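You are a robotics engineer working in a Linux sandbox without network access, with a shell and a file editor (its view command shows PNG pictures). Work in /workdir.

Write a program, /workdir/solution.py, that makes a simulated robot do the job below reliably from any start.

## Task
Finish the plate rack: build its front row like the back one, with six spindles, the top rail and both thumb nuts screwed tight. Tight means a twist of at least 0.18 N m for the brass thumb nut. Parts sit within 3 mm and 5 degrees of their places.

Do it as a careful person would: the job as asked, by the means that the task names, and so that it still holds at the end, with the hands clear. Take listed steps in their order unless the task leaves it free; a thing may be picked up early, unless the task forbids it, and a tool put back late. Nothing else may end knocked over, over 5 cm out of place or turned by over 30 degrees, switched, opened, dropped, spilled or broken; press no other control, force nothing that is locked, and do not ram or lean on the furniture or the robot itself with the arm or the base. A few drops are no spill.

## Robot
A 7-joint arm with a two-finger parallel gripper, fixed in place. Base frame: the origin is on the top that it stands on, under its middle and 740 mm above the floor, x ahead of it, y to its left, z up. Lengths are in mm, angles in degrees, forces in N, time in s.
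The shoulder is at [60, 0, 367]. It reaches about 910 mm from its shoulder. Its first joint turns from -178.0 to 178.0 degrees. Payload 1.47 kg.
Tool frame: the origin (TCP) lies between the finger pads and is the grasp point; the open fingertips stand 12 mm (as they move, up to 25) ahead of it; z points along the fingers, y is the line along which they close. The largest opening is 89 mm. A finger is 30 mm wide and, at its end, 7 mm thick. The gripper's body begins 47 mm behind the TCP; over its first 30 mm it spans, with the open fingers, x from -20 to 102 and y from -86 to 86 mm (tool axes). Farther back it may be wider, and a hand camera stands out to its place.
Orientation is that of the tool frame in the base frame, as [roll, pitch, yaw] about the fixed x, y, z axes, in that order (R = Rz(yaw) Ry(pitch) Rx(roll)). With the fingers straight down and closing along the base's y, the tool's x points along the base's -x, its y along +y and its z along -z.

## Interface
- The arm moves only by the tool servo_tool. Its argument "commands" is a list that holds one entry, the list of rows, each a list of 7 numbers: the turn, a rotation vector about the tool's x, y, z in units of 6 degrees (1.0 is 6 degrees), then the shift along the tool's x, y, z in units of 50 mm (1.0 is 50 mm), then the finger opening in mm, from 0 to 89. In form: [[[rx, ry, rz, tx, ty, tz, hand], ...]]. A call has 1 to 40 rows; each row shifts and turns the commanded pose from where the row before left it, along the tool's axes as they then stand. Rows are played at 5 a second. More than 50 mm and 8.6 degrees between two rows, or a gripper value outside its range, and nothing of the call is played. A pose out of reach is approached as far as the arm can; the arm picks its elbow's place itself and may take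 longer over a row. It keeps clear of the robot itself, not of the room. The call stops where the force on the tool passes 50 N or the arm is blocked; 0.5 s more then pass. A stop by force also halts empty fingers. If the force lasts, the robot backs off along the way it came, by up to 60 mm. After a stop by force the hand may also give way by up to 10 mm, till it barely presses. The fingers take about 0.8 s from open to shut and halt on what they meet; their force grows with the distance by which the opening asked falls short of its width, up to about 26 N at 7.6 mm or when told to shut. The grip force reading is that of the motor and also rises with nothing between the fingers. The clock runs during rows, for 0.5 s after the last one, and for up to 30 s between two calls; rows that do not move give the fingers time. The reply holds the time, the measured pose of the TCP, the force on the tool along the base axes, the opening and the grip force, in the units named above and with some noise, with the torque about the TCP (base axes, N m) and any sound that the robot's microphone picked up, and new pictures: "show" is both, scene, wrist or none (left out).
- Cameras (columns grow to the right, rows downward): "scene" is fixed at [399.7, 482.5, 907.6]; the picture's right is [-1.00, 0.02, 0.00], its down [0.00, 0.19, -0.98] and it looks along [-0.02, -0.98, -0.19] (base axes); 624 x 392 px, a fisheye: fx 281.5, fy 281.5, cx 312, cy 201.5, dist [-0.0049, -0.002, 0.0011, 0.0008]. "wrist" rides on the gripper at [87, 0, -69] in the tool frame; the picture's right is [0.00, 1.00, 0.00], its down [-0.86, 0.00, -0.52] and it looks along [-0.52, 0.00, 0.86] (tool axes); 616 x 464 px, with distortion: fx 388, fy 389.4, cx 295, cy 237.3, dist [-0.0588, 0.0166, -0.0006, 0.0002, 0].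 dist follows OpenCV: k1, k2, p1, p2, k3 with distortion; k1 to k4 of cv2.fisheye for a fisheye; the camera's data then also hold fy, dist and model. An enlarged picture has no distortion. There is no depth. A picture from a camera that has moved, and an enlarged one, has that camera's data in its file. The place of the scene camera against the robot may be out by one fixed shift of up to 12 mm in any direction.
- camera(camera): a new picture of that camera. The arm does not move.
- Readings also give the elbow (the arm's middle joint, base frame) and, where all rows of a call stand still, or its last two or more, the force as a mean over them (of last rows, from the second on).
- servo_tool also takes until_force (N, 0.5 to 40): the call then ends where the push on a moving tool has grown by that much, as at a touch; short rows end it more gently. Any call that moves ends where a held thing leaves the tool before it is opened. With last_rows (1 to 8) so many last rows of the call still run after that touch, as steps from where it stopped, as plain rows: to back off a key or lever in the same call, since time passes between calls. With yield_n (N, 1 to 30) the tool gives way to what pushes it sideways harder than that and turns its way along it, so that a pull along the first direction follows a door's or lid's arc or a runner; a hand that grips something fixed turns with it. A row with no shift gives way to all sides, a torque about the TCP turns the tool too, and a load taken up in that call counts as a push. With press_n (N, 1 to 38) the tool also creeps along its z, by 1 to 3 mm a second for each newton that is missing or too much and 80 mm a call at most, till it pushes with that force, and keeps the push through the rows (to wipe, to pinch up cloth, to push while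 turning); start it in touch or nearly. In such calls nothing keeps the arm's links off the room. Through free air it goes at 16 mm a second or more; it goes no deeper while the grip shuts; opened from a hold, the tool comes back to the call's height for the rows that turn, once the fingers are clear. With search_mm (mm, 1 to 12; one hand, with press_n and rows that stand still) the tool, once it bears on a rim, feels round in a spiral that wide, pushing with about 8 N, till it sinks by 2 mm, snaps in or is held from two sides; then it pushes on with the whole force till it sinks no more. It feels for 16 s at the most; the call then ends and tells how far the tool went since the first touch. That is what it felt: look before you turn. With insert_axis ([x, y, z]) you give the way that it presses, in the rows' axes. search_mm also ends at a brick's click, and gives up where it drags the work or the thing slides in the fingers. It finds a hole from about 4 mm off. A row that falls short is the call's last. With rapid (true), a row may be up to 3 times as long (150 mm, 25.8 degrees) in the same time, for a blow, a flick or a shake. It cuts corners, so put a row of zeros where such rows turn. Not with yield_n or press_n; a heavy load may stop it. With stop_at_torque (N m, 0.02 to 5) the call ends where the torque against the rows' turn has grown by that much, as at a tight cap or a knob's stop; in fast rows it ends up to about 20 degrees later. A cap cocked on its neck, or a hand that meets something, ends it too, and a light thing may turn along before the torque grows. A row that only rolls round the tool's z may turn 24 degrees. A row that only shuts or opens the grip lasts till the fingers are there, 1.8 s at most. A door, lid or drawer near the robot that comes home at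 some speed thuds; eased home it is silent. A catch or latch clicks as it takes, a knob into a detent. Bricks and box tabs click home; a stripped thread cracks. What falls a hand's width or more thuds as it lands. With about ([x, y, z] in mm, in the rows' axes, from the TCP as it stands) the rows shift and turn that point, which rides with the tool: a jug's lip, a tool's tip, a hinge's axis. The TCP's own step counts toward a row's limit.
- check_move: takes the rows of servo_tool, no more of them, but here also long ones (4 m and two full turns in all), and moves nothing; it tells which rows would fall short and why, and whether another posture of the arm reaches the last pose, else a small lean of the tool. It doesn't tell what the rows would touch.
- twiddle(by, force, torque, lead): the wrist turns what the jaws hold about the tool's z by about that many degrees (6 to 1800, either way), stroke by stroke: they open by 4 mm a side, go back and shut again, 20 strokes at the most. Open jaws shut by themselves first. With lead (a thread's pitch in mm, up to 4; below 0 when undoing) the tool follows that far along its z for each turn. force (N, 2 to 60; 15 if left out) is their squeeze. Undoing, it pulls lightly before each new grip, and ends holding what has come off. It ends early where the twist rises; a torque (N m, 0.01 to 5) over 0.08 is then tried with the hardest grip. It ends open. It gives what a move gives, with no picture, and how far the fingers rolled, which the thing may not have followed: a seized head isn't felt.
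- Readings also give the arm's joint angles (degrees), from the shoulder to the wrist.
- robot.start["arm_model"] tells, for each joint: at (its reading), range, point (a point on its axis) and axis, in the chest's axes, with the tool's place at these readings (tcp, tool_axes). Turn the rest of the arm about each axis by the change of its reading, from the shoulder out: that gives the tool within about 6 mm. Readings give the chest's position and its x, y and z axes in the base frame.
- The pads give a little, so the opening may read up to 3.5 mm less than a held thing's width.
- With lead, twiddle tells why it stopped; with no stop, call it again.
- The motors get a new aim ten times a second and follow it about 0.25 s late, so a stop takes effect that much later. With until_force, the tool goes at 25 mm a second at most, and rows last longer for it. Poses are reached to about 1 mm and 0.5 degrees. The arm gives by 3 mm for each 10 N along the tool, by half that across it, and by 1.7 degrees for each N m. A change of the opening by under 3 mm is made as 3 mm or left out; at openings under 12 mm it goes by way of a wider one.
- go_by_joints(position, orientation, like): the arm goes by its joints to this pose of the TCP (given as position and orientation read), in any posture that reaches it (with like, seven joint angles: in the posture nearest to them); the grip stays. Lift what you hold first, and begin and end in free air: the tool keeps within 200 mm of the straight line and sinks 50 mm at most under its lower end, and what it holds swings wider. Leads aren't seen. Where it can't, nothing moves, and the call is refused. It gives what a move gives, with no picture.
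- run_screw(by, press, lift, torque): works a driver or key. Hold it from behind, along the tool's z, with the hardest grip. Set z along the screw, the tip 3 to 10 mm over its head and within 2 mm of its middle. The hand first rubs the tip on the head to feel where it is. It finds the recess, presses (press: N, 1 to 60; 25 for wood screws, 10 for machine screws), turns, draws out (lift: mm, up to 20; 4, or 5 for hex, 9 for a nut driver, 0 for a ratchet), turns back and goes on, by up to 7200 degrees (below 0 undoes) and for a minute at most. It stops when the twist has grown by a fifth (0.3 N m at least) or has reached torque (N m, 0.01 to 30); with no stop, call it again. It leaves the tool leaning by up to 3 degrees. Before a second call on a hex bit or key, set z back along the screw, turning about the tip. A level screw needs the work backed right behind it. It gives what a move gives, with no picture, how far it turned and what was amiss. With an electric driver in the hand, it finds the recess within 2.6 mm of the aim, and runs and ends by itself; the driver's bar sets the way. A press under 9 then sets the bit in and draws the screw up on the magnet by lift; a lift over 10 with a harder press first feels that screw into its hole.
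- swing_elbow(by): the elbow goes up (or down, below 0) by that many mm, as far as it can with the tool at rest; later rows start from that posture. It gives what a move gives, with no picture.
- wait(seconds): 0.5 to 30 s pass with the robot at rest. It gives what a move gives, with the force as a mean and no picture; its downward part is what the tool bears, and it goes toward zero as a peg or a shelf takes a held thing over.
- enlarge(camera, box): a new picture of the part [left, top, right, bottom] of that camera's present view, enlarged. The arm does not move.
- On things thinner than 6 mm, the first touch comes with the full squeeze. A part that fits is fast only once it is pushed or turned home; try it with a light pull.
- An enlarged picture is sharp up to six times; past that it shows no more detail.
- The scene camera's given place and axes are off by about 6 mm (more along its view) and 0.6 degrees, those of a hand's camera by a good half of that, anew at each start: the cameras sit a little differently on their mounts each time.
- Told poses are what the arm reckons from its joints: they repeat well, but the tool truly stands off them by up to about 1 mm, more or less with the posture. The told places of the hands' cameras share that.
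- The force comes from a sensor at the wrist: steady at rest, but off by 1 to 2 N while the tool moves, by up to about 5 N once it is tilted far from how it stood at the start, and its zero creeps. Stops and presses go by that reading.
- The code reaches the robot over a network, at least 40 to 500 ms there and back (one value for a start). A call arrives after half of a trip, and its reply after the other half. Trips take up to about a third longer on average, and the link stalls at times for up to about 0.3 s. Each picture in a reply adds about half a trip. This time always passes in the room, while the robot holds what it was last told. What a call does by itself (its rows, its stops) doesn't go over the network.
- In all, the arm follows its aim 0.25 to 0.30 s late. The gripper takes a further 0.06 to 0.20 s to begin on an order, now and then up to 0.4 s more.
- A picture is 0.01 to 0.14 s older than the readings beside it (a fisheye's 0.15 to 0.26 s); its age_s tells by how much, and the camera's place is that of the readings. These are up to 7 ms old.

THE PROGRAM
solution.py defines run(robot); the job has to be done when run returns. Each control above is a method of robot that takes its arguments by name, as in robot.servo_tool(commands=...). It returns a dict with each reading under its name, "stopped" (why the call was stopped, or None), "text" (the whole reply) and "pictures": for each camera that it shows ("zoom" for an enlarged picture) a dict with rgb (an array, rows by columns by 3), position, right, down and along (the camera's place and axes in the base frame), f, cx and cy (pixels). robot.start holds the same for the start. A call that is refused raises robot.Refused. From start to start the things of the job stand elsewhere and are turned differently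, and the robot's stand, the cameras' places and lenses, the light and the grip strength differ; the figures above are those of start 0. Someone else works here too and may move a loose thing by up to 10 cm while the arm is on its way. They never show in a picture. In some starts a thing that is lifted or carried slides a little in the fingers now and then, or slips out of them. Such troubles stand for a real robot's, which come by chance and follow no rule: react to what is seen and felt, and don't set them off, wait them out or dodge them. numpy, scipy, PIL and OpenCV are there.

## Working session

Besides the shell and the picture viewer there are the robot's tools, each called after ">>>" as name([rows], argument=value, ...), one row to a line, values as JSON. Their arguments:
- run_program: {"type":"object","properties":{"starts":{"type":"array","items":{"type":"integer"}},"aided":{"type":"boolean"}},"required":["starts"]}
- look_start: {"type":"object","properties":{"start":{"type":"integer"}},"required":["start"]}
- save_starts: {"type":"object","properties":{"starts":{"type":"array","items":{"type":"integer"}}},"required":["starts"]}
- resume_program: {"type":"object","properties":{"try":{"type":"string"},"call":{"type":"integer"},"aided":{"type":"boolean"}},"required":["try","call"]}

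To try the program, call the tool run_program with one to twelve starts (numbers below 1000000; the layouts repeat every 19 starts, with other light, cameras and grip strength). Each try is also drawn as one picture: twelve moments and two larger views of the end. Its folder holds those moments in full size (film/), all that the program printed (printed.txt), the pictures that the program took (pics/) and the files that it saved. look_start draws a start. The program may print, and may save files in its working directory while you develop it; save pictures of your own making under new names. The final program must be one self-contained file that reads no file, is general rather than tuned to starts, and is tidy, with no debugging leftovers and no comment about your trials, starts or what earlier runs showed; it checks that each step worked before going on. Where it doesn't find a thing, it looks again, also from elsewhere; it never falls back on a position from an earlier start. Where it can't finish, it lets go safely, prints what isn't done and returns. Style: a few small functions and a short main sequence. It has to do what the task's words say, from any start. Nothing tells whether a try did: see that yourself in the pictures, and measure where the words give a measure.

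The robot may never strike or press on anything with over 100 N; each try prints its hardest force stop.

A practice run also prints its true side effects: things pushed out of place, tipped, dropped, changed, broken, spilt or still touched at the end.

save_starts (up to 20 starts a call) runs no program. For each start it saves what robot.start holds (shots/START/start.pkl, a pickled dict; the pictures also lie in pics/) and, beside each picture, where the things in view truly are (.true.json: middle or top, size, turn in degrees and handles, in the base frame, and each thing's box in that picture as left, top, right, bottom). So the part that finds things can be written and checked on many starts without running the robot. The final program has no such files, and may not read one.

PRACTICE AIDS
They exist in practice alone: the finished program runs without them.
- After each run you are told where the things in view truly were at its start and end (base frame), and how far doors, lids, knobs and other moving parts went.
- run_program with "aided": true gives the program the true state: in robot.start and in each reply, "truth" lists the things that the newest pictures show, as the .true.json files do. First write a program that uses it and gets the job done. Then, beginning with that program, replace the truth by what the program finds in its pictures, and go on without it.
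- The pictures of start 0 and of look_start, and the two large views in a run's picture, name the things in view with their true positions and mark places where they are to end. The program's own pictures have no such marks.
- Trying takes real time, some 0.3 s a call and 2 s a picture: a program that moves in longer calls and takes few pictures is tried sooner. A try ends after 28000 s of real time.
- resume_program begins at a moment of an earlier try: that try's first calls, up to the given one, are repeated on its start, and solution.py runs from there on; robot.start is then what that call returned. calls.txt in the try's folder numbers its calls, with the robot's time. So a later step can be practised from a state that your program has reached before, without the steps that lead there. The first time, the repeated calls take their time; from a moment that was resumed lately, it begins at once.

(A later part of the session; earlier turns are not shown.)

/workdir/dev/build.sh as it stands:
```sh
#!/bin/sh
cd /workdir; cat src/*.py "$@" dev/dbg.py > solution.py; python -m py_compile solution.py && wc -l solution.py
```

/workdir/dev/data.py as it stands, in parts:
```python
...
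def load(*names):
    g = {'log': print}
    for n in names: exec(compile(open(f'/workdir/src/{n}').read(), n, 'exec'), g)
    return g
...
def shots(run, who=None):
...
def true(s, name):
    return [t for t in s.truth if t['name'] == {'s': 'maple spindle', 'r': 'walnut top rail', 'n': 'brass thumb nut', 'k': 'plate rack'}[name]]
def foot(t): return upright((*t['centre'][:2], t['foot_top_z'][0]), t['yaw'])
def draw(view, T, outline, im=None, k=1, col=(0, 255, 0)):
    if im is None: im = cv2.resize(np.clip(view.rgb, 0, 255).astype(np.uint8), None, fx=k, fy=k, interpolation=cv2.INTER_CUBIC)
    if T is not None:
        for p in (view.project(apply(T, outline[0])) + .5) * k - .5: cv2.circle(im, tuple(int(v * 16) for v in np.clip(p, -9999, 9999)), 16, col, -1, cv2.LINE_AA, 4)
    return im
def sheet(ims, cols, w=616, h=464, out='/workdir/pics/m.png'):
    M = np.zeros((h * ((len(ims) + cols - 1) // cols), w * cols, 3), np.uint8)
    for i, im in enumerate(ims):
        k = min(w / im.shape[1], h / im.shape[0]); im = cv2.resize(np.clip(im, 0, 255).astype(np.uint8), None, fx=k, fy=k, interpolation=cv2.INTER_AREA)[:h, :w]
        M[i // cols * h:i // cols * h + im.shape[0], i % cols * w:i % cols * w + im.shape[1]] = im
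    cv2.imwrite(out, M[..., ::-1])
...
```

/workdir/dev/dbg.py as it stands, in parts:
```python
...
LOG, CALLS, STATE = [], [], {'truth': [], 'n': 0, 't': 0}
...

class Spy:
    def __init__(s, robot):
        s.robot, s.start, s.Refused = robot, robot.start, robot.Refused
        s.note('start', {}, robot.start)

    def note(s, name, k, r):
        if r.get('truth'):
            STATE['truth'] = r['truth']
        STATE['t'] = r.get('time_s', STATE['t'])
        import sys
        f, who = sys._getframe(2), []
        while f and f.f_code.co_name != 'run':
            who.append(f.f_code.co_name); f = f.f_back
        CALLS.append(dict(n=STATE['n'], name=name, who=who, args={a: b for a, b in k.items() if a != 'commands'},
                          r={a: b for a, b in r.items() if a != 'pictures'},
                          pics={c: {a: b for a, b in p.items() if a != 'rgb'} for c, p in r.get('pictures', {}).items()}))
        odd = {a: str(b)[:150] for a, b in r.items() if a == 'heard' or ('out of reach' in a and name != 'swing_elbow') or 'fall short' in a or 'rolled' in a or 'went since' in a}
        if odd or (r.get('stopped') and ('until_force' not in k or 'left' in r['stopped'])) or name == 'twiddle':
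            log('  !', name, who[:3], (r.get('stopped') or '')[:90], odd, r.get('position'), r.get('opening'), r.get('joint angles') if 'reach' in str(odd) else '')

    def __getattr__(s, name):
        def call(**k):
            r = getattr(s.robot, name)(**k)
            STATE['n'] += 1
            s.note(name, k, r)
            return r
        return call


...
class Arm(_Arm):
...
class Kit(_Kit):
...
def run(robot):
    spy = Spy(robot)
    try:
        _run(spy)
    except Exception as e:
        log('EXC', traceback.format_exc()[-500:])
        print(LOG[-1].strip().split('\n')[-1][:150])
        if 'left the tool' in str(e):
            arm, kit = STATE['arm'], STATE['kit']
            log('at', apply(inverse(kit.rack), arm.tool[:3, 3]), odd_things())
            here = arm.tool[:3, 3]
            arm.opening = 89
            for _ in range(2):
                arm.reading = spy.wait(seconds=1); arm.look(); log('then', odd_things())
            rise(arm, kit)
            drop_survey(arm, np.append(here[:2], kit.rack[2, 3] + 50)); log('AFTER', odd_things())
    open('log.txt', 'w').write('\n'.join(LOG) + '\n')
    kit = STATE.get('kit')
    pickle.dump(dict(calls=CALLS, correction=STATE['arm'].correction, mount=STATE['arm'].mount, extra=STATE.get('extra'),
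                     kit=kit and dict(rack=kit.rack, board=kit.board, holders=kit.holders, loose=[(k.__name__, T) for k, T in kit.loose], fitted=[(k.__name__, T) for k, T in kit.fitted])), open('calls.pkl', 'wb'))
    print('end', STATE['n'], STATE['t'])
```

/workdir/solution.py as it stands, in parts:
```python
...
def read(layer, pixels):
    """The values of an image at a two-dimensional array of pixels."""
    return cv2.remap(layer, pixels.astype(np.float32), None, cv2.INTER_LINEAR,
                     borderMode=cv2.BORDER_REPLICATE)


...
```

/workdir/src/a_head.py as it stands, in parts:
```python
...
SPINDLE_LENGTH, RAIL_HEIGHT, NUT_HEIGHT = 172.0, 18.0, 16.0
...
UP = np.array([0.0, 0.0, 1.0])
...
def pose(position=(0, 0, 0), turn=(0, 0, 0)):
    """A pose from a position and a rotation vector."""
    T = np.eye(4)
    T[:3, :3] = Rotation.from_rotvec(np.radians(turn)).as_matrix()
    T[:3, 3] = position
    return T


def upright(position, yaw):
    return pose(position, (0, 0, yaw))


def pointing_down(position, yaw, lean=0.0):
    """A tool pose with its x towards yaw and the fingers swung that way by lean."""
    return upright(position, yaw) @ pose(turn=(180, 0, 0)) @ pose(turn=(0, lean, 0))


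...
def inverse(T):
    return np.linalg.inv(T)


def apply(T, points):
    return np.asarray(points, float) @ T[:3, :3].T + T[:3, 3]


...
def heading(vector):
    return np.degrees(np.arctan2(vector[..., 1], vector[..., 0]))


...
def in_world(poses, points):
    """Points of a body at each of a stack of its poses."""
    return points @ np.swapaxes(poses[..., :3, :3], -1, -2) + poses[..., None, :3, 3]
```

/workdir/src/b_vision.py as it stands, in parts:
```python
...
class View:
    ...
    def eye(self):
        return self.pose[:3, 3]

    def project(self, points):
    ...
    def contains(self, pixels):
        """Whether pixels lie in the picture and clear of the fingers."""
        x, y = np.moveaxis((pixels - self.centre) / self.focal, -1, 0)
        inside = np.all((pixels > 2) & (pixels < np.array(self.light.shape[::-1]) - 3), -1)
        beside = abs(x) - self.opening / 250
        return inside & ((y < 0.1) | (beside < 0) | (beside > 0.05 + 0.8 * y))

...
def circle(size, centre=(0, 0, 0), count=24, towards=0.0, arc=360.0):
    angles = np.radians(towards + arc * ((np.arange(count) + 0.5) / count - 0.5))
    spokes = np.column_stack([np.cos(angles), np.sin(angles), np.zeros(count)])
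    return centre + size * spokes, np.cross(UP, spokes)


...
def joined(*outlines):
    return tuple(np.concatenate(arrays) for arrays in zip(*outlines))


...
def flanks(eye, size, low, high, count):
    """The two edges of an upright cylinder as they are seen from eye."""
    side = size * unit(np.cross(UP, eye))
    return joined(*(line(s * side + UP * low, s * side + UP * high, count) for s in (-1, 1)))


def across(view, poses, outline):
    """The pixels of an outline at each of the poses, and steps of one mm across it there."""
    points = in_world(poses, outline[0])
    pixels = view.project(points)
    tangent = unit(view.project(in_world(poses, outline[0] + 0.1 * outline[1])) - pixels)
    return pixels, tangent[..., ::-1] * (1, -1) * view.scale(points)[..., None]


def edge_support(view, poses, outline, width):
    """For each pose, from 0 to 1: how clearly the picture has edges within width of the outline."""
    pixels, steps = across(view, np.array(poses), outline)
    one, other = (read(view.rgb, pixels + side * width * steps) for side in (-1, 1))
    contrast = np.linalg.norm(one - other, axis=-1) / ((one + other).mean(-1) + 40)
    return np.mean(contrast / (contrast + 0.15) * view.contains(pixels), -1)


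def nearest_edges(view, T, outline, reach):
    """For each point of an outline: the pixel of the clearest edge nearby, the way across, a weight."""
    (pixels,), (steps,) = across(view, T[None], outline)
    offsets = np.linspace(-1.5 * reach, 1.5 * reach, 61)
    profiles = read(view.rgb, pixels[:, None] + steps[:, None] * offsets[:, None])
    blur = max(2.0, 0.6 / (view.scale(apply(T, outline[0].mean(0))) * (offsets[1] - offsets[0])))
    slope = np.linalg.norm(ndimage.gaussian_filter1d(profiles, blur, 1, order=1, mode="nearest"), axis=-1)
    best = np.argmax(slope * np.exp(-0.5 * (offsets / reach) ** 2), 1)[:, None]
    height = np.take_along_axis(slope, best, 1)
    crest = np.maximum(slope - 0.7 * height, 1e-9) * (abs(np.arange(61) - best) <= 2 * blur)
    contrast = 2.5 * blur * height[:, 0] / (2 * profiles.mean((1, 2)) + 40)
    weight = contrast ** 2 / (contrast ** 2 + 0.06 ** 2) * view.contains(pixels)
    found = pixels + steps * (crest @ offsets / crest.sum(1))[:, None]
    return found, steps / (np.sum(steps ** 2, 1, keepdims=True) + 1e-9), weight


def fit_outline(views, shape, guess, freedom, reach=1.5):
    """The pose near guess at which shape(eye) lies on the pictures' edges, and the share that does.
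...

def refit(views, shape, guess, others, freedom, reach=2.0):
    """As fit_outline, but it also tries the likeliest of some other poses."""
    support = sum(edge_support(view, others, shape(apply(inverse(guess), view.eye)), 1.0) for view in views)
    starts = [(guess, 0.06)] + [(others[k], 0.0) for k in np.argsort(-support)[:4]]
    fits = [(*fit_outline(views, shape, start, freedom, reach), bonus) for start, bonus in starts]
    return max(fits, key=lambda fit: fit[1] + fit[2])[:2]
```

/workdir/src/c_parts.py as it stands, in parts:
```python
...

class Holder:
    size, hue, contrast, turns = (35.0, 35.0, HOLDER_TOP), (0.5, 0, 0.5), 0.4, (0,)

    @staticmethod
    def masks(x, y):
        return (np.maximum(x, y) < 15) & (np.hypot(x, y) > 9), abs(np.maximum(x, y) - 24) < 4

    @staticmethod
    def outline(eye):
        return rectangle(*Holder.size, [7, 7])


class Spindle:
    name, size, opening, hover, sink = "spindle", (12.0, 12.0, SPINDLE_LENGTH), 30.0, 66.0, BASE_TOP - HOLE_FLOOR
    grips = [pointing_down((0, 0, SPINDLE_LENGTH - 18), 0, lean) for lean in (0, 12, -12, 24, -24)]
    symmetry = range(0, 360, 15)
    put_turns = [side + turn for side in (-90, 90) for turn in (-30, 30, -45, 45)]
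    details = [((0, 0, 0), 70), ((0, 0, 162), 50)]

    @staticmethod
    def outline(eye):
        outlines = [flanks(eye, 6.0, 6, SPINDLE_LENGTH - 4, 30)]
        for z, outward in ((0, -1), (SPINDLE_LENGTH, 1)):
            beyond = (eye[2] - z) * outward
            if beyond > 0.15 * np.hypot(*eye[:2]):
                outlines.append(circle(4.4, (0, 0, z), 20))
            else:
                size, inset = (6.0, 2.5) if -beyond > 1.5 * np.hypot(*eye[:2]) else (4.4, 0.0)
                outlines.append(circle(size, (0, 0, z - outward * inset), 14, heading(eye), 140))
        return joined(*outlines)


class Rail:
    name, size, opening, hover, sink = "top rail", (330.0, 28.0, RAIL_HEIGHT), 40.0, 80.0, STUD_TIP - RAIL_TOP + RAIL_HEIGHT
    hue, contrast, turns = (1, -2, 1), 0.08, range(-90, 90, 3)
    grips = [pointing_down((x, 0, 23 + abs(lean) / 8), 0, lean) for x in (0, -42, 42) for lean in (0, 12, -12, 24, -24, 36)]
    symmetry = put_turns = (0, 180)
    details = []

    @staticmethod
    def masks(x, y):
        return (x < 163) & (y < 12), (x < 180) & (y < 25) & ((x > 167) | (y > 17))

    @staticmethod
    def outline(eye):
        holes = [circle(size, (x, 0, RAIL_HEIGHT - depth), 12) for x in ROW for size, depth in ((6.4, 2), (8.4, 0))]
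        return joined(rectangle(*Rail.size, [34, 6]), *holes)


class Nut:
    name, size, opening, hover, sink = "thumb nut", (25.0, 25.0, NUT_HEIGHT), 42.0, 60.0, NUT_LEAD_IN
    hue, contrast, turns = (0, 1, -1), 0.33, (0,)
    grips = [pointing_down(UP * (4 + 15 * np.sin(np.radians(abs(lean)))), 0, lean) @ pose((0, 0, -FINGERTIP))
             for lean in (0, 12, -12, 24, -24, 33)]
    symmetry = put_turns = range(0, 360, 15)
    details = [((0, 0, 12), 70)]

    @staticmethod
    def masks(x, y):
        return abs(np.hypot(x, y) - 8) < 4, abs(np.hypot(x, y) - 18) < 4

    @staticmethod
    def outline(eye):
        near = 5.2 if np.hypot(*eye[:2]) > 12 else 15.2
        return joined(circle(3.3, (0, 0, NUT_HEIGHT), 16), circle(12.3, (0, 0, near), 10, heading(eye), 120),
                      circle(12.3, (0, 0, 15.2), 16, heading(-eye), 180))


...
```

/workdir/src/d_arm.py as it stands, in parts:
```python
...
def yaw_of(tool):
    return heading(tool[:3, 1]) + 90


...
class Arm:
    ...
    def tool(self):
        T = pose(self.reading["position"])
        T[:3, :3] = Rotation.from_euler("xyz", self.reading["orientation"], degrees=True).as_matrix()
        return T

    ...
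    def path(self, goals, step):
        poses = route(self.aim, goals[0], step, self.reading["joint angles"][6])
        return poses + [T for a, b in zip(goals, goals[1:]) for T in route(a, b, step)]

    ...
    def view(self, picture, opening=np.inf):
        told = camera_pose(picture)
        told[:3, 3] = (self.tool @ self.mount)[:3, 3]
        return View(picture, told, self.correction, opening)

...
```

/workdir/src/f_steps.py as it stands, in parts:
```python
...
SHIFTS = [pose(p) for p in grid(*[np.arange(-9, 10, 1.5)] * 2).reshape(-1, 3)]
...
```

```bash
cd /workdir; python - <<'E'
p='dev/dbg.py'; s=open(p).read()
s=s.replace('''        s.robot, s.start, s.Refused = robot, robot.start, robot.Refused
''','''        s.robot, s.start, s.Refused = robot, robot.start, robot.Refused
        if 'wrist' not in s.start.get('pictures', {}):
            s.start = dict(robot.wait(seconds=0.5), pictures=robot.camera(camera='wrist')['pictures'])
''')
s=s.replace("s.note('start', {}, robot.start)","s.note('start', {}, s.start)")
s=s.replace("r={a: b for a, b in r.items() if a != 'pictures'},","r={a: b for a, b in r.items() if a != 'pictures'}, kit=snapshot(),")
s=s.replace('''class Spy:''','''def snapshot():
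    def plain(v):
        if isinstance(v, type): return '@' + v.__name__
        if isinstance(v, (list, tuple)): return type(v)(plain(x) for x in v)
        if isinstance(v, dict): return {plain(a): plain(b) for a, b in v.items()}
        return v
    return plain(vars(STATE['kit'])) if 'kit' in STATE else None


def restore(robot, blob):
    import base64
    def live(v):
        if isinstance(v, str) and v[:1] == '@': return globals()[v[1:]]
        if isinstance(v, (list, tuple)): return type(v)(live(x) for x in v)
        if isinstance(v, dict): return {live(a): live(b) for a, b in v.items()}
        return v
    state, correction = pickle.loads(base64.b64decode(blob))
    arm = Arm(robot); arm.correction = correction
    arm.opening = 0 if arm.reading['finger_force'] > 8 else arm.reading['opening']
    kit = Kit(state['rack']); vars(kit).update(live(state))
    return arm, kit


class Spy:''')
s=s.replace('''    kit = STATE.get('kit')
''','')
s=s.replace(''',
                     kit=kit and dict(rack=kit.rack, board=kit.board, holders=kit.holders, loose=[(k.__name__, T) for k, T in kit.loose], fitted=[(k.__name__, T) for k, T in kit.fitted]))''',')')
open(p,'w').write(s)
E
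cat > dev/resume.py <<'E'
"""usage: resume.py run call 'statements' -> builds a solution.py that goes on from that call"""
import sys,pickle,base64,subprocess,glob
run=glob.glob('/workdir/runs/'+sys.argv[1])[0]; D=pickle.load(open(run+'/calls.pkl','rb')); n=int(sys.argv[2])
c=[c for c in D['calls'] if c['n']==n][0]
blob=base64.b64encode(pickle.dumps((c.get('kit') or D['kit'],D['correction']))).decode()
body=''.join('    '+l+'\n' for l in sys.argv[3].split('\n'))
open('/workdir/dev/_resume.py','w').write(f'\n\ndef run(robot):\n    arm, kit = restore(robot, "{blob}")\n{body}')
subprocess.run(['/workdir/dev/build.sh',*sys.argv[4:],'dev/_resume.py']); print(run,c['who'],c['name'])
E
dev/build.sh dev/exp_probe.py
```

```text
1157 solution.py
```

>>> resume_program(try="018_start27", call=187)

```text
start 27: the program ran to its end; ended at 369 s after 119 calls; force stops 0; side effects: none; picture: runs/020_start27/film.png
truly, at the start (base frame, mm): plate rack middle [350.0, 112.0, 111.0], turned -89.0 degrees; maple spindle middle [272.0, 351.0, 100.0], turned -89.0 degrees; maple spindle middle [342.0, 352.0, 100.0], turned -89.0 degrees; maple spindle middle [412.0, 353.0, 100.0], turned -89.0 degrees; maple spindle middle [279.0, -129.0, 100.0], turned -89.0 degrees; maple spindle middle [349.0, -128.0, 100.0], turned -89.0 degrees; maple spindle middle [419.0, -127.0, 100.0], turned -89.0 degrees; walnut top rail middle [195.0, 109.0, 33.0], turned -89.0 degrees; brass thumb nut middle [182.0, 330.0, 22.0], turned -5.0 degrees; brass thumb nut middle [204.0, -131.0, 22.0], turned -89.0 degrees
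truly, at the end (base frame, mm): plate rack middle [350.0, 112.0, 111.0], turned -89.0 degrees; maple spindle middle [290.0, 132.0, 104.0], turned -119.0 degrees; maple spindle middle [289.0, 174.0, 104.0], turned -103.0 degrees; maple spindle middle [289.0, 216.0, 104.0], turned -89.0 degrees; maple spindle middle [291.0, 90.0, 104.0], turned -29.0 degrees; maple spindle middle [291.0, 48.0, 104.0], turned -29.0 degrees; maple spindle middle [292.0, 6.0, 104.0], turned -43.0 degrees; walnut top rail middle [195.0, 109.0, 33.0], turned -89.0 degrees; brass thumb nut middle [182.0, 330.0, 22.0], turned -5.0 degrees; brass thumb nut middle [204.0, -131.0, 22.0], turned -89.0 degrees; plate rack kit board middle [315.0, 111.0, 19.0], turned -89.0 degrees
47 [(-250, None), (-200, None), (-150, None), (-100, 194, "robot's body"), (0, 194, "robot's body"), (100, 194, "robot's body"), (150, 194, "robot's body"), (200, 194, "robot's body"), (250, None), (300, None), (350, None)]
90 [(-250, None), (-200, None), (-150, 154, "robot's body"), (-100, 162, "robot's body"), (0, 202, "robot's body"), (100, 162, "robot's body"), (150, 162, "robot's body"), (200, 162, "robot's body"), (250, None), (300, None), (350, None)]
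140 [(-250, None), (-200, None), (-150, None), (-100, None), (0, 178, "robot's body"), (100, None), (150, None), (200, None), (250, None), (300, None), (350, None)]
-126 0/0:ok 0/8:ok 0/15:ok -12/0:ok -12/8:ok -12/15:ok -24/0:ok -24/8:ok -24/15:ok -36/0:ok -36/8:ok -36/15:ok
-105 0/0:19.0 0/8:ok 0/15:ok -12/0:16.0 -12/8:ok -12/15:ok -24/0:ok -24/8:ok -24/15:ok -36/0:ok -36/8:ok -36/15:ok
-84 0/0:17.0 0/8:ok 0/15:ok -12/0:20.0 -12/8:5.0 -12/15:ok -24/0:24.0 -24/8:9.0 -24/15:ok -36/0:25.0 -36/8:9.0 -36/15:ok
-42 0/0:17.0 0/8:ok 0/15:ok -12/0:20.0 -12/8:ok -12/15:ok -24/0:24.0 -24/8:9.0 -24/15:ok -36/0:29.0 -36/8:16.0 -36/15:ok
0 0/0:4.0 0/8:ok 0/15:ok -12/0:20.0 -12/8:ok -12/15:ok -24/0:24.0 -24/8:ok -24/15:ok -36/0:29.0 -36/8:15.0 -36/15:ok
84 0/0:31.0 0/8:35.0 0/15:ok -12/0:39.0 -12/8:ok -12/15:ok -24/0:12.0 -24/8:ok -24/15:ok -36/0:29.0 -36/8:ok -36/15:ok
126 0/0:31.0 0/8:14.0 0/15:ok -12/0:16.0 -12/8:ok -12/15:ok -24/0:25.0 -24/8:ok -24/15:ok -36/0:29.0 -36/8:ok -36/15:ok
end 117 333.9
```

```bash
cd /workdir; sed -i "s/g = {'log': print}/g = {'log': (print if os.environ.get('V') else lambda *a: None), 'truth_off': lambda *a: ''}/" dev/data.py; cat > dev/t17.py <<'E'
import sys; sys.path.insert(0,'dev')
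from data import *
ims=[]
for run,n in (('018_start27',39),('018_start34',75),('018_start34',37)):
    s=[s for s in shots('runs/'+run) if s.n==n][0]; v=s.load()
    t=min(true(s,'s'),key=lambda t:np.linalg.norm((t['centre']-s.tool[:3,3])[:2])); T=upright(foot(t)[:3,3],yaw_of(s.tool))
    for F,sup in (fit_outline([v],Spindle.outline,T,(3,3,.3,.2,.2,1),2.5),refit([v],Spindle.outline,T,T@SHIFTS,(3,3,.3,.2,.2,1),2.5)):
        print(sup,(inverse(T)@F)[:3,3]); c=(v.project(apply(T,(0,0,172)))*6).astype(int)
        ims.append(draw(v,F,Spindle.outline(apply(inverse(F),v.eye)),k=6)[c[1]-200:c[1]+130,c[0]-150:c[0]+150])
sheet(ims,6,w=300,h=330)
E
python dev/t17.py
```

```text
0.682527692678574 [-0.41  0.22  0.13]
0.682527692678574 [-0.41  0.22  0.13]
0.5933771134675778 [-0.42  0.1   0.04]
0.6951569037152084 [-3.87 -0.05  0.03]
0.6729201201923163 [-0.08 -0.01  0.07]
0.6729201201923163 [-0.08 -0.01  0.07]
```

View /workdir/pics/m.png

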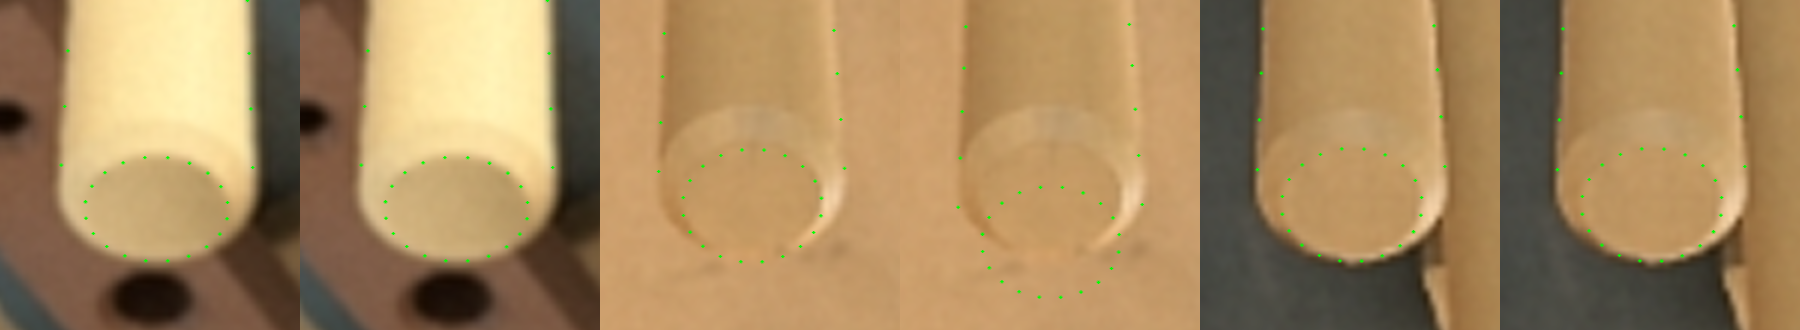

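```bash
cd /workdir; python - <<'E'
p='src/b_vision.py'; s=open(p).read()
a=s.index('def edge_support'); b=s.index('def nearest_edges')
s=s[:a]+'''def edge_support(view, poses, outline, width):
    """For each pose, from 0 to 1: how clearly the picture has edges along the outline, within width."""
    smooth, support = cv2.GaussianBlur(view.tint, (0, 0), 0.7), []
    for batch in np.array_split(poses, len(poses) // 4000 + 1):
        pixels, steps = across(view, batch, outline)
        over, along = (np.linalg.norm(read(smooth, pixels + step) - read(smooth, pixels - step), axis=-1)
                       for step in (width * steps, width * steps[..., ::-1] * (1, -1)))
        support.append(np.mean(np.maximum(over - along, 0) / (over + 0.08) * view.contains(pixels), -1))
    return np.concatenate(support)


'''+s[b:]
a=s.index('def refit')
s=s[:a]+'''def refit(views, shape, guess, others, freedom, reach=2.0):
    """As fit_outline, but where that fits poorly it also tries the likeliest of some other poses."""
    best, share = fit_outline(views, shape, guess, freedom, reach)
    if share > 0.75:
        return best, share
    support = sum(edge_support(view, others, shape(apply(inverse(guess), view.eye)), 1.0) for view in views)
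    ends, fits = in_world(others, shape(UP)[0][::10]), [(best, share, 0.12)]
    for _ in range(6):
        k = np.argmax(support)
        fits.append((*fit_outline(views, shape, others[k], freedom, reach), 0.0))
        support[abs(ends - ends[k]).max((1, 2)) < 5] = 0
    return max(fits, key=lambda fit: fit[1] + fit[2])[:2]


'''
open(p,'w').write(s)
p='src/c_parts.py'; s=open(p).read()
s=s.replace('''        outlines = [flanks(eye, 6.0, 6, SPINDLE_LENGTH - 4, 30)]
        for z, outward in ((0, -1), (SPINDLE_LENGTH, 1)):
            beyond = (eye[2] - z) * outward
            if beyond > 0.15 * np.hypot(*eye[:2]):
                outlines.append(circle(4.4, (0, 0, z), 20))
            else:
                size, inset = (6.0, 2.5) if -beyond > 1.5 * np.hypot(*eye[:2]) else (4.4, 0.0)
                outlines.append(circle(size, (0, 0, z - outward * inset), 14, heading(eye), 140))
        return joined(*outlines)
''','''        outlines = [flanks(eye, 6.0, 4, SPINDLE_LENGTH - 4, 20)]
        for z, outward in ((0, -1), (SPINDLE_LENGTH, 1)):
            facing = (eye[2] - z) * outward / (np.hypot(*eye[:2]) + 1)
            face = circle(4.4, (0, 0, z), 16, heading(eye), 360 if facing > 0.15 else 120)
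            shoulder = circle(6.0, (0, 0, z - 2.5 * outward), 16, heading(eye), 150)
            outlines += [shoulder] if facing < -1 else [face] if facing < 0.15 else [face, shoulder]
        return joined(*outlines)
''')
s=s.replace('''class Holder:
''','''def slides(xs, zs, turns):
    """The ways in which a part may have moved between the pads, in the tool's frame."""
    return np.reshape(np.array([pose((x, 0, z)) for x in xs for z in zs])[:, None]
                      @ [pose(turn=(0, turn, 0)) for turn in turns], (-1, 4, 4))


class Holder:
''')
s=s.replace('''    details = [((0, 0, 0), 70), ((0, 0, 162), 50)]
''','''    details = [((0, 0, 0), 70), ((0, 0, 166), 50)]
    slides = slides(range(-10, 11, 2), range(-2, 45, 2), np.arange(-24, 24.1, 0.6))
''')
s=s.replace('''    details = []
''','''    details = []
    slides = slides(range(-20, 21, 2), range(-2, 21, 2), range(-20, 21, 1))
''')
s=s.replace('''    details = [((0, 0, 12), 70)]
''','''    details = [((0, 0, 12), 70)]
    slides = slides(np.arange(-12, 13, 1.5), np.arange(-3, 14, 1.5), range(-30, 31, 6))
''')
s=s.replace("grips = [pointing_down((0, 0, SPINDLE_LENGTH - 18), 0, lean) for lean in (0, 12, -12, 24, -24)]","grips = [pointing_down((-3, 0, SPINDLE_LENGTH - 20), 0, lean) for lean in (0, 12, -12, 24, -24)]")
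open(p,'w').write(s)
E
cat > dev/t18.py <<'E'
import sys; sys.path.insert(0,'dev')
from data import *
rng=np.random.default_rng(1); ims=[]; R=[]; t0=time.time()
for run in sorted(glob.glob('runs/01[678]*')):
    A=shots(run,['fit_spindle'])
    for i,s in enumerate(A):
        if s.cam!='wrist' or i+1>=len(A) or A[i+1].cam!='zoom': continue
        v=s.load(); t=min(true(s,'s'),key=lambda t:np.linalg.norm((t['centre']-s.tool[:3,3]+UP*70)))
        if t['tilt']>1:
            g=s.tool@inverse(pointing_down((0,0,154),0,np.degrees(np.arcsin(s.tool[2,0]))))
            F,sup=refit([v],Spindle.outline,g,s.tool@Spindle.slides@inverse(s.tool)@g,(2,1,2,.4,1,.2))
            print('real',run[-7:],s.n,round(sup,2),t['centre']-apply(F,(0,0,86)),t['tilt'],np.degrees(np.arccos(F[2,2])).round(1)); continue
        T=upright(foot(t)[:3,3],yaw_of(s.tool)); F0,sup0=fit_outline([v],Spindle.outline,T,(2,1,2,.4,1,.2),2)
        g=s.tool@inverse(pose((rng.uniform(-6,6),0,rng.uniform(3,35)),(0,rng.uniform(-15,15),0)))@inverse(s.tool)@T
        sup1=fit_outline([v],Spindle.outline,g,(2,1,2,.4,1,.2),2)[1]
        F,sup=refit([v],Spindle.outline,g,s.tool@Spindle.slides@inverse(s.tool)@g,(2,1,2,.4,1,.2))
        e=(inverse(T)@F)[:3,3]; R.append([sup0,sup1,sup,*(inverse(T)@F0)[:3,3],np.linalg.norm(e)])
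        if np.linalg.norm(e)>3.5:
            print(run[-7:],s.n,np.round(R[-1],2),e); ims.append(draw(v,F,Spindle.outline(apply(inverse(F),v.eye)),k=2)[:,440:740])
R=np.array(R); print(len(R),time.time()-t0); print(np.percentile(R,[0,10,50,90,100],axis=0))
sheet(ims[:10],10,w=190,h=600)
E
python dev/t18.py
```

```text
_start0 46 [ 0.69  0.63  0.63 -1.17 -0.59 -1.46 11.21] [ 2.92 -0.54 10.81]
_start0 68 [ 0.61  0.42  0.63  0.16 -0.09 -1.09  4.86] [-1.    0.06 -4.75]
_start1 35 [ 0.54  0.43  0.63  0.13  0.96 -0.08 23.83] [22.51  0.57  7.82]
_start1 54 [ 0.6   0.49  0.49 -0.12  1.24 -0.16 32.6 ] [12.22  0.67 30.22]
_start1 72 [ 0.42  0.4   0.59  0.34  0.91  0.28 19.58] [17.57  1.55 -8.51]
_start1 93 [ 0.64  0.43  0.68 -0.36  1.19 -0.7  18.4 ] [18.4  0.2 -0.3]
_start1 112 [ 0.64  0.44  0.67  0.44  1.25 -0.42 23.38] [22.42  0.62  6.61]
_start1 129 [ 0.6   0.43  0.61  0.21  1.3  -0.12  3.68] [-0.83  1.29 -3.34]
start18 57 [ 0.67  0.54  0.79  0.78 -1.1   0.2  24.34] [22.91 -1.11  8.12]
start18 64 [ 0.76  0.29  0.74 -0.7  -0.9  -0.22 11.7 ] [11.32 -0.6  -2.92]
start18 82 [ 0.63  0.63  0.63  1.03 -0.86  1.29 20.46] [ 7.34 -0.65 19.09]
start18 128 [ 0.78  0.51  0.83  1.13 -1.14  0.27 22.17] [22.15 -0.88  0.23]
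_start2 36 [ 0.74  0.3   0.69  0.48  0.23  0.33 28.91] [ -9.13  -0.04 -27.43]
_start2 59 [ 0.6   0.35  0.6  -0.57  0.06  0.44 33.85] [ 10.45  -0.07 -32.2 ]
_start2 78 [0.69 0.6  0.75 0.15 0.47 0.62 4.3 ] [1.19 0.46 4.11]
_start2 101 [ 0.8   0.63  0.79  1.39  0.11  1.11 21.89] [21.74  0.33 -2.55]
_start2 117 [ 0.78  0.42  0.81  0.44 -0.23  0.98  3.88] [ 1.39 -0.19  3.62]
_start2 133 [ 0.7   0.49  0.77  0.19  0.39  0.25 19.78] [19.64  1.58 -1.74]
_start3 35 [ 0.74  0.6   0.76 -0.08  0.54 -0.43 10.62] [ -2.75   0.59 -10.24]
_start3 57 [ 0.74  0.45  0.73 -0.37 -0.33 -0.07  8.96] [-2.5  -0.28 -8.6 ]
_start3 77 [ 0.54  0.4   0.64 -0.12  0.42  0.25 17.42] [15.04 -1.07 -8.72]
_start3 143 [ 0.74  0.44  0.67  0.28 -1.07  0.75 25.45] [ -8.8   -1.14 -23.86]
_start9 54 [ 0.61  0.45  0.62  0.02  0.3   0.75 19.05] [17.53  0.16 -7.46]
_start9 73 [ 0.48  0.28  0.6  -0.08  0.77  1.57 17.75] [16.76  1.02  5.76]
_start9 110 [ 0.68  0.57  0.57 -0.3   0.17  0.94 23.7 ] [ 3.45  0.18 23.45]
_start9 132 [ 0.62  0.32  0.62  0.26 -0.55  0.69 20.53] [18.43 -0.6  -9.01]
start12 45 [ 0.67  0.38  0.7  -0.53 -0.1   0.12  4.35] [-1.85  0.04 -3.94]
start12 102 [ 0.65  0.42  0.67  0.16 -0.23 -1.09  8.23] [-1.6   0.05 -8.07]
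start16 45 [ 0.77  0.55  0.78  0.21 -0.15  0.27  5.69] [ 1.95 -0.3   5.34]
_start5 47 [ 0.66  0.57  0.72  1.66  0.33 -0.47  4.63] [ 0.44  0.34 -4.6 ]
start19 39 [ 0.59  0.49  0.49  0.14  0.06 -0.63 25.81] [24.17 -0.83  9.01]
start19 59 [ 0.67  0.47  0.68  0.18  0.28 -0.4  14.36] [14.26 -0.87 -1.4 ]
start19 80 [ 0.58  0.37  0.68  0.97 -0.04  0.68 20.97] [19.29 -0.27 -8.2 ]
start19 96 [ 0.58  0.41  0.68  1.12  0.75  0.07 19.95] [ 16.12  -0.51 -11.73]
start19 115 [ 0.57  0.46  0.62  0.22 -0.43 -0.82 20.37] [18.85 -0.2  -7.7 ]
start19 131 [ 0.62  0.65  0.65  0.06  0.86 -0.39 27.06] [24.02 -0.72 12.44]
start20 45 [ 0.55  0.46  0.68  0.38 -0.3  -0.6  19.11] [17.95  0.11 -6.56]
real start20 64 0.51 [49.3  23.75 -4.67] 18 18.0
real start20 71 0.51 [43.09 21.99  0.51] 18 11.7
real start20 78 0.41 [ 21.17  11.09 -30.27] 19 0.4
real start20 84 0.4 [ 20.13  10.68 -30.2 ] 19 0.5
real start20 93 0.42 [ 14.37   8.11 -23.41] 18 0.4
real start20 102 0.76 [5.6  2.68 4.43] 21 22.8
real start20 109 0.7 [1.35 0.53 1.14] 21 18.0
real start20 116 0.69 [7.44 4.8  4.62] 21 22.1
start27 46 [ 0.65  0.6   0.6   1.33  0.27  0.31 33.14] [24.46  0.62 22.35]
real start27 53 0.82 [0.91 0.26 0.74] 6 5.0
start27 73 [ 0.63  0.62  0.62  1.59  0.26  1.24 18.6 ] [ 7.66  0.32 16.95]
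start27 82 [ 0.6   0.38  0.69  0.21 -0.03  1.14 16.48] [15.69 -0.43 -5.03]
start27 104 [ 0.59  0.75  0.75  0.59 -0.01  0.44 29.01] [23.78 -1.07 16.58]
start27 113 [ 0.57  0.41  0.67  0.84  0.05  0.88 19.24] [19.23 -0.49 -0.29]
start27 134 [ 0.6   0.56  0.74  2.6   0.17  0.86 13.55] [13.51  0.85 -0.64]
real start27 143 0.86 [3.61 2.12 2.21] 6 4.1
start27 163 [ 0.58  0.4   0.67  0.7   0.58  0.89 22.01] [21.98  1.08 -0.01]
start34 44 [ 0.69  0.53  0.7  -0.39  0.69 -1.42  5.23] [-1.46  0.61 -4.99]
start34 62 [ 0.69  0.29  0.67 -0.26  0.64 -1.79  3.53] [-0.76  0.6  -3.39]
start34 81 [ 0.67  0.54  0.54  0.57 -0.51 -1.25 37.41] [13.74 -0.53 34.8 ]
real start34 88 0.7 [5.53 2.23 5.1 ] 5 2.1
real start34 97 0.75 [-0.19  0.12  0.41] 5 4.4
real start34 104 0.76 [2.34 1.22 2.88] 5 3.6
real start34 111 0.76 [2.36 0.82 2.33] 5 4.0
real start34 118 0.76 [1.96 1.24 2.58] 6 5.0
real start34 127 0.82 [2.84 1.43 2.09] 12 10.9
real start34 136 0.82 [ 4.83  2.14 -1.7 ] 12 7.8
60 48.45806670188904
[[ 0.42  0.28  0.49 -1.17 -1.72 -1.79  0.2 ]
 [ 0.57  0.32  0.6  -0.38 -0.92 -1.09  1.9 ]
 [ 0.66  0.46  0.68  0.23  0.06  0.25 16.95]
 [ 0.78  0.6   0.81  1.13  0.87  0.99 27.24]
 [ 0.83  0.75  0.83  2.6   1.3   1.63 37.41]]
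```

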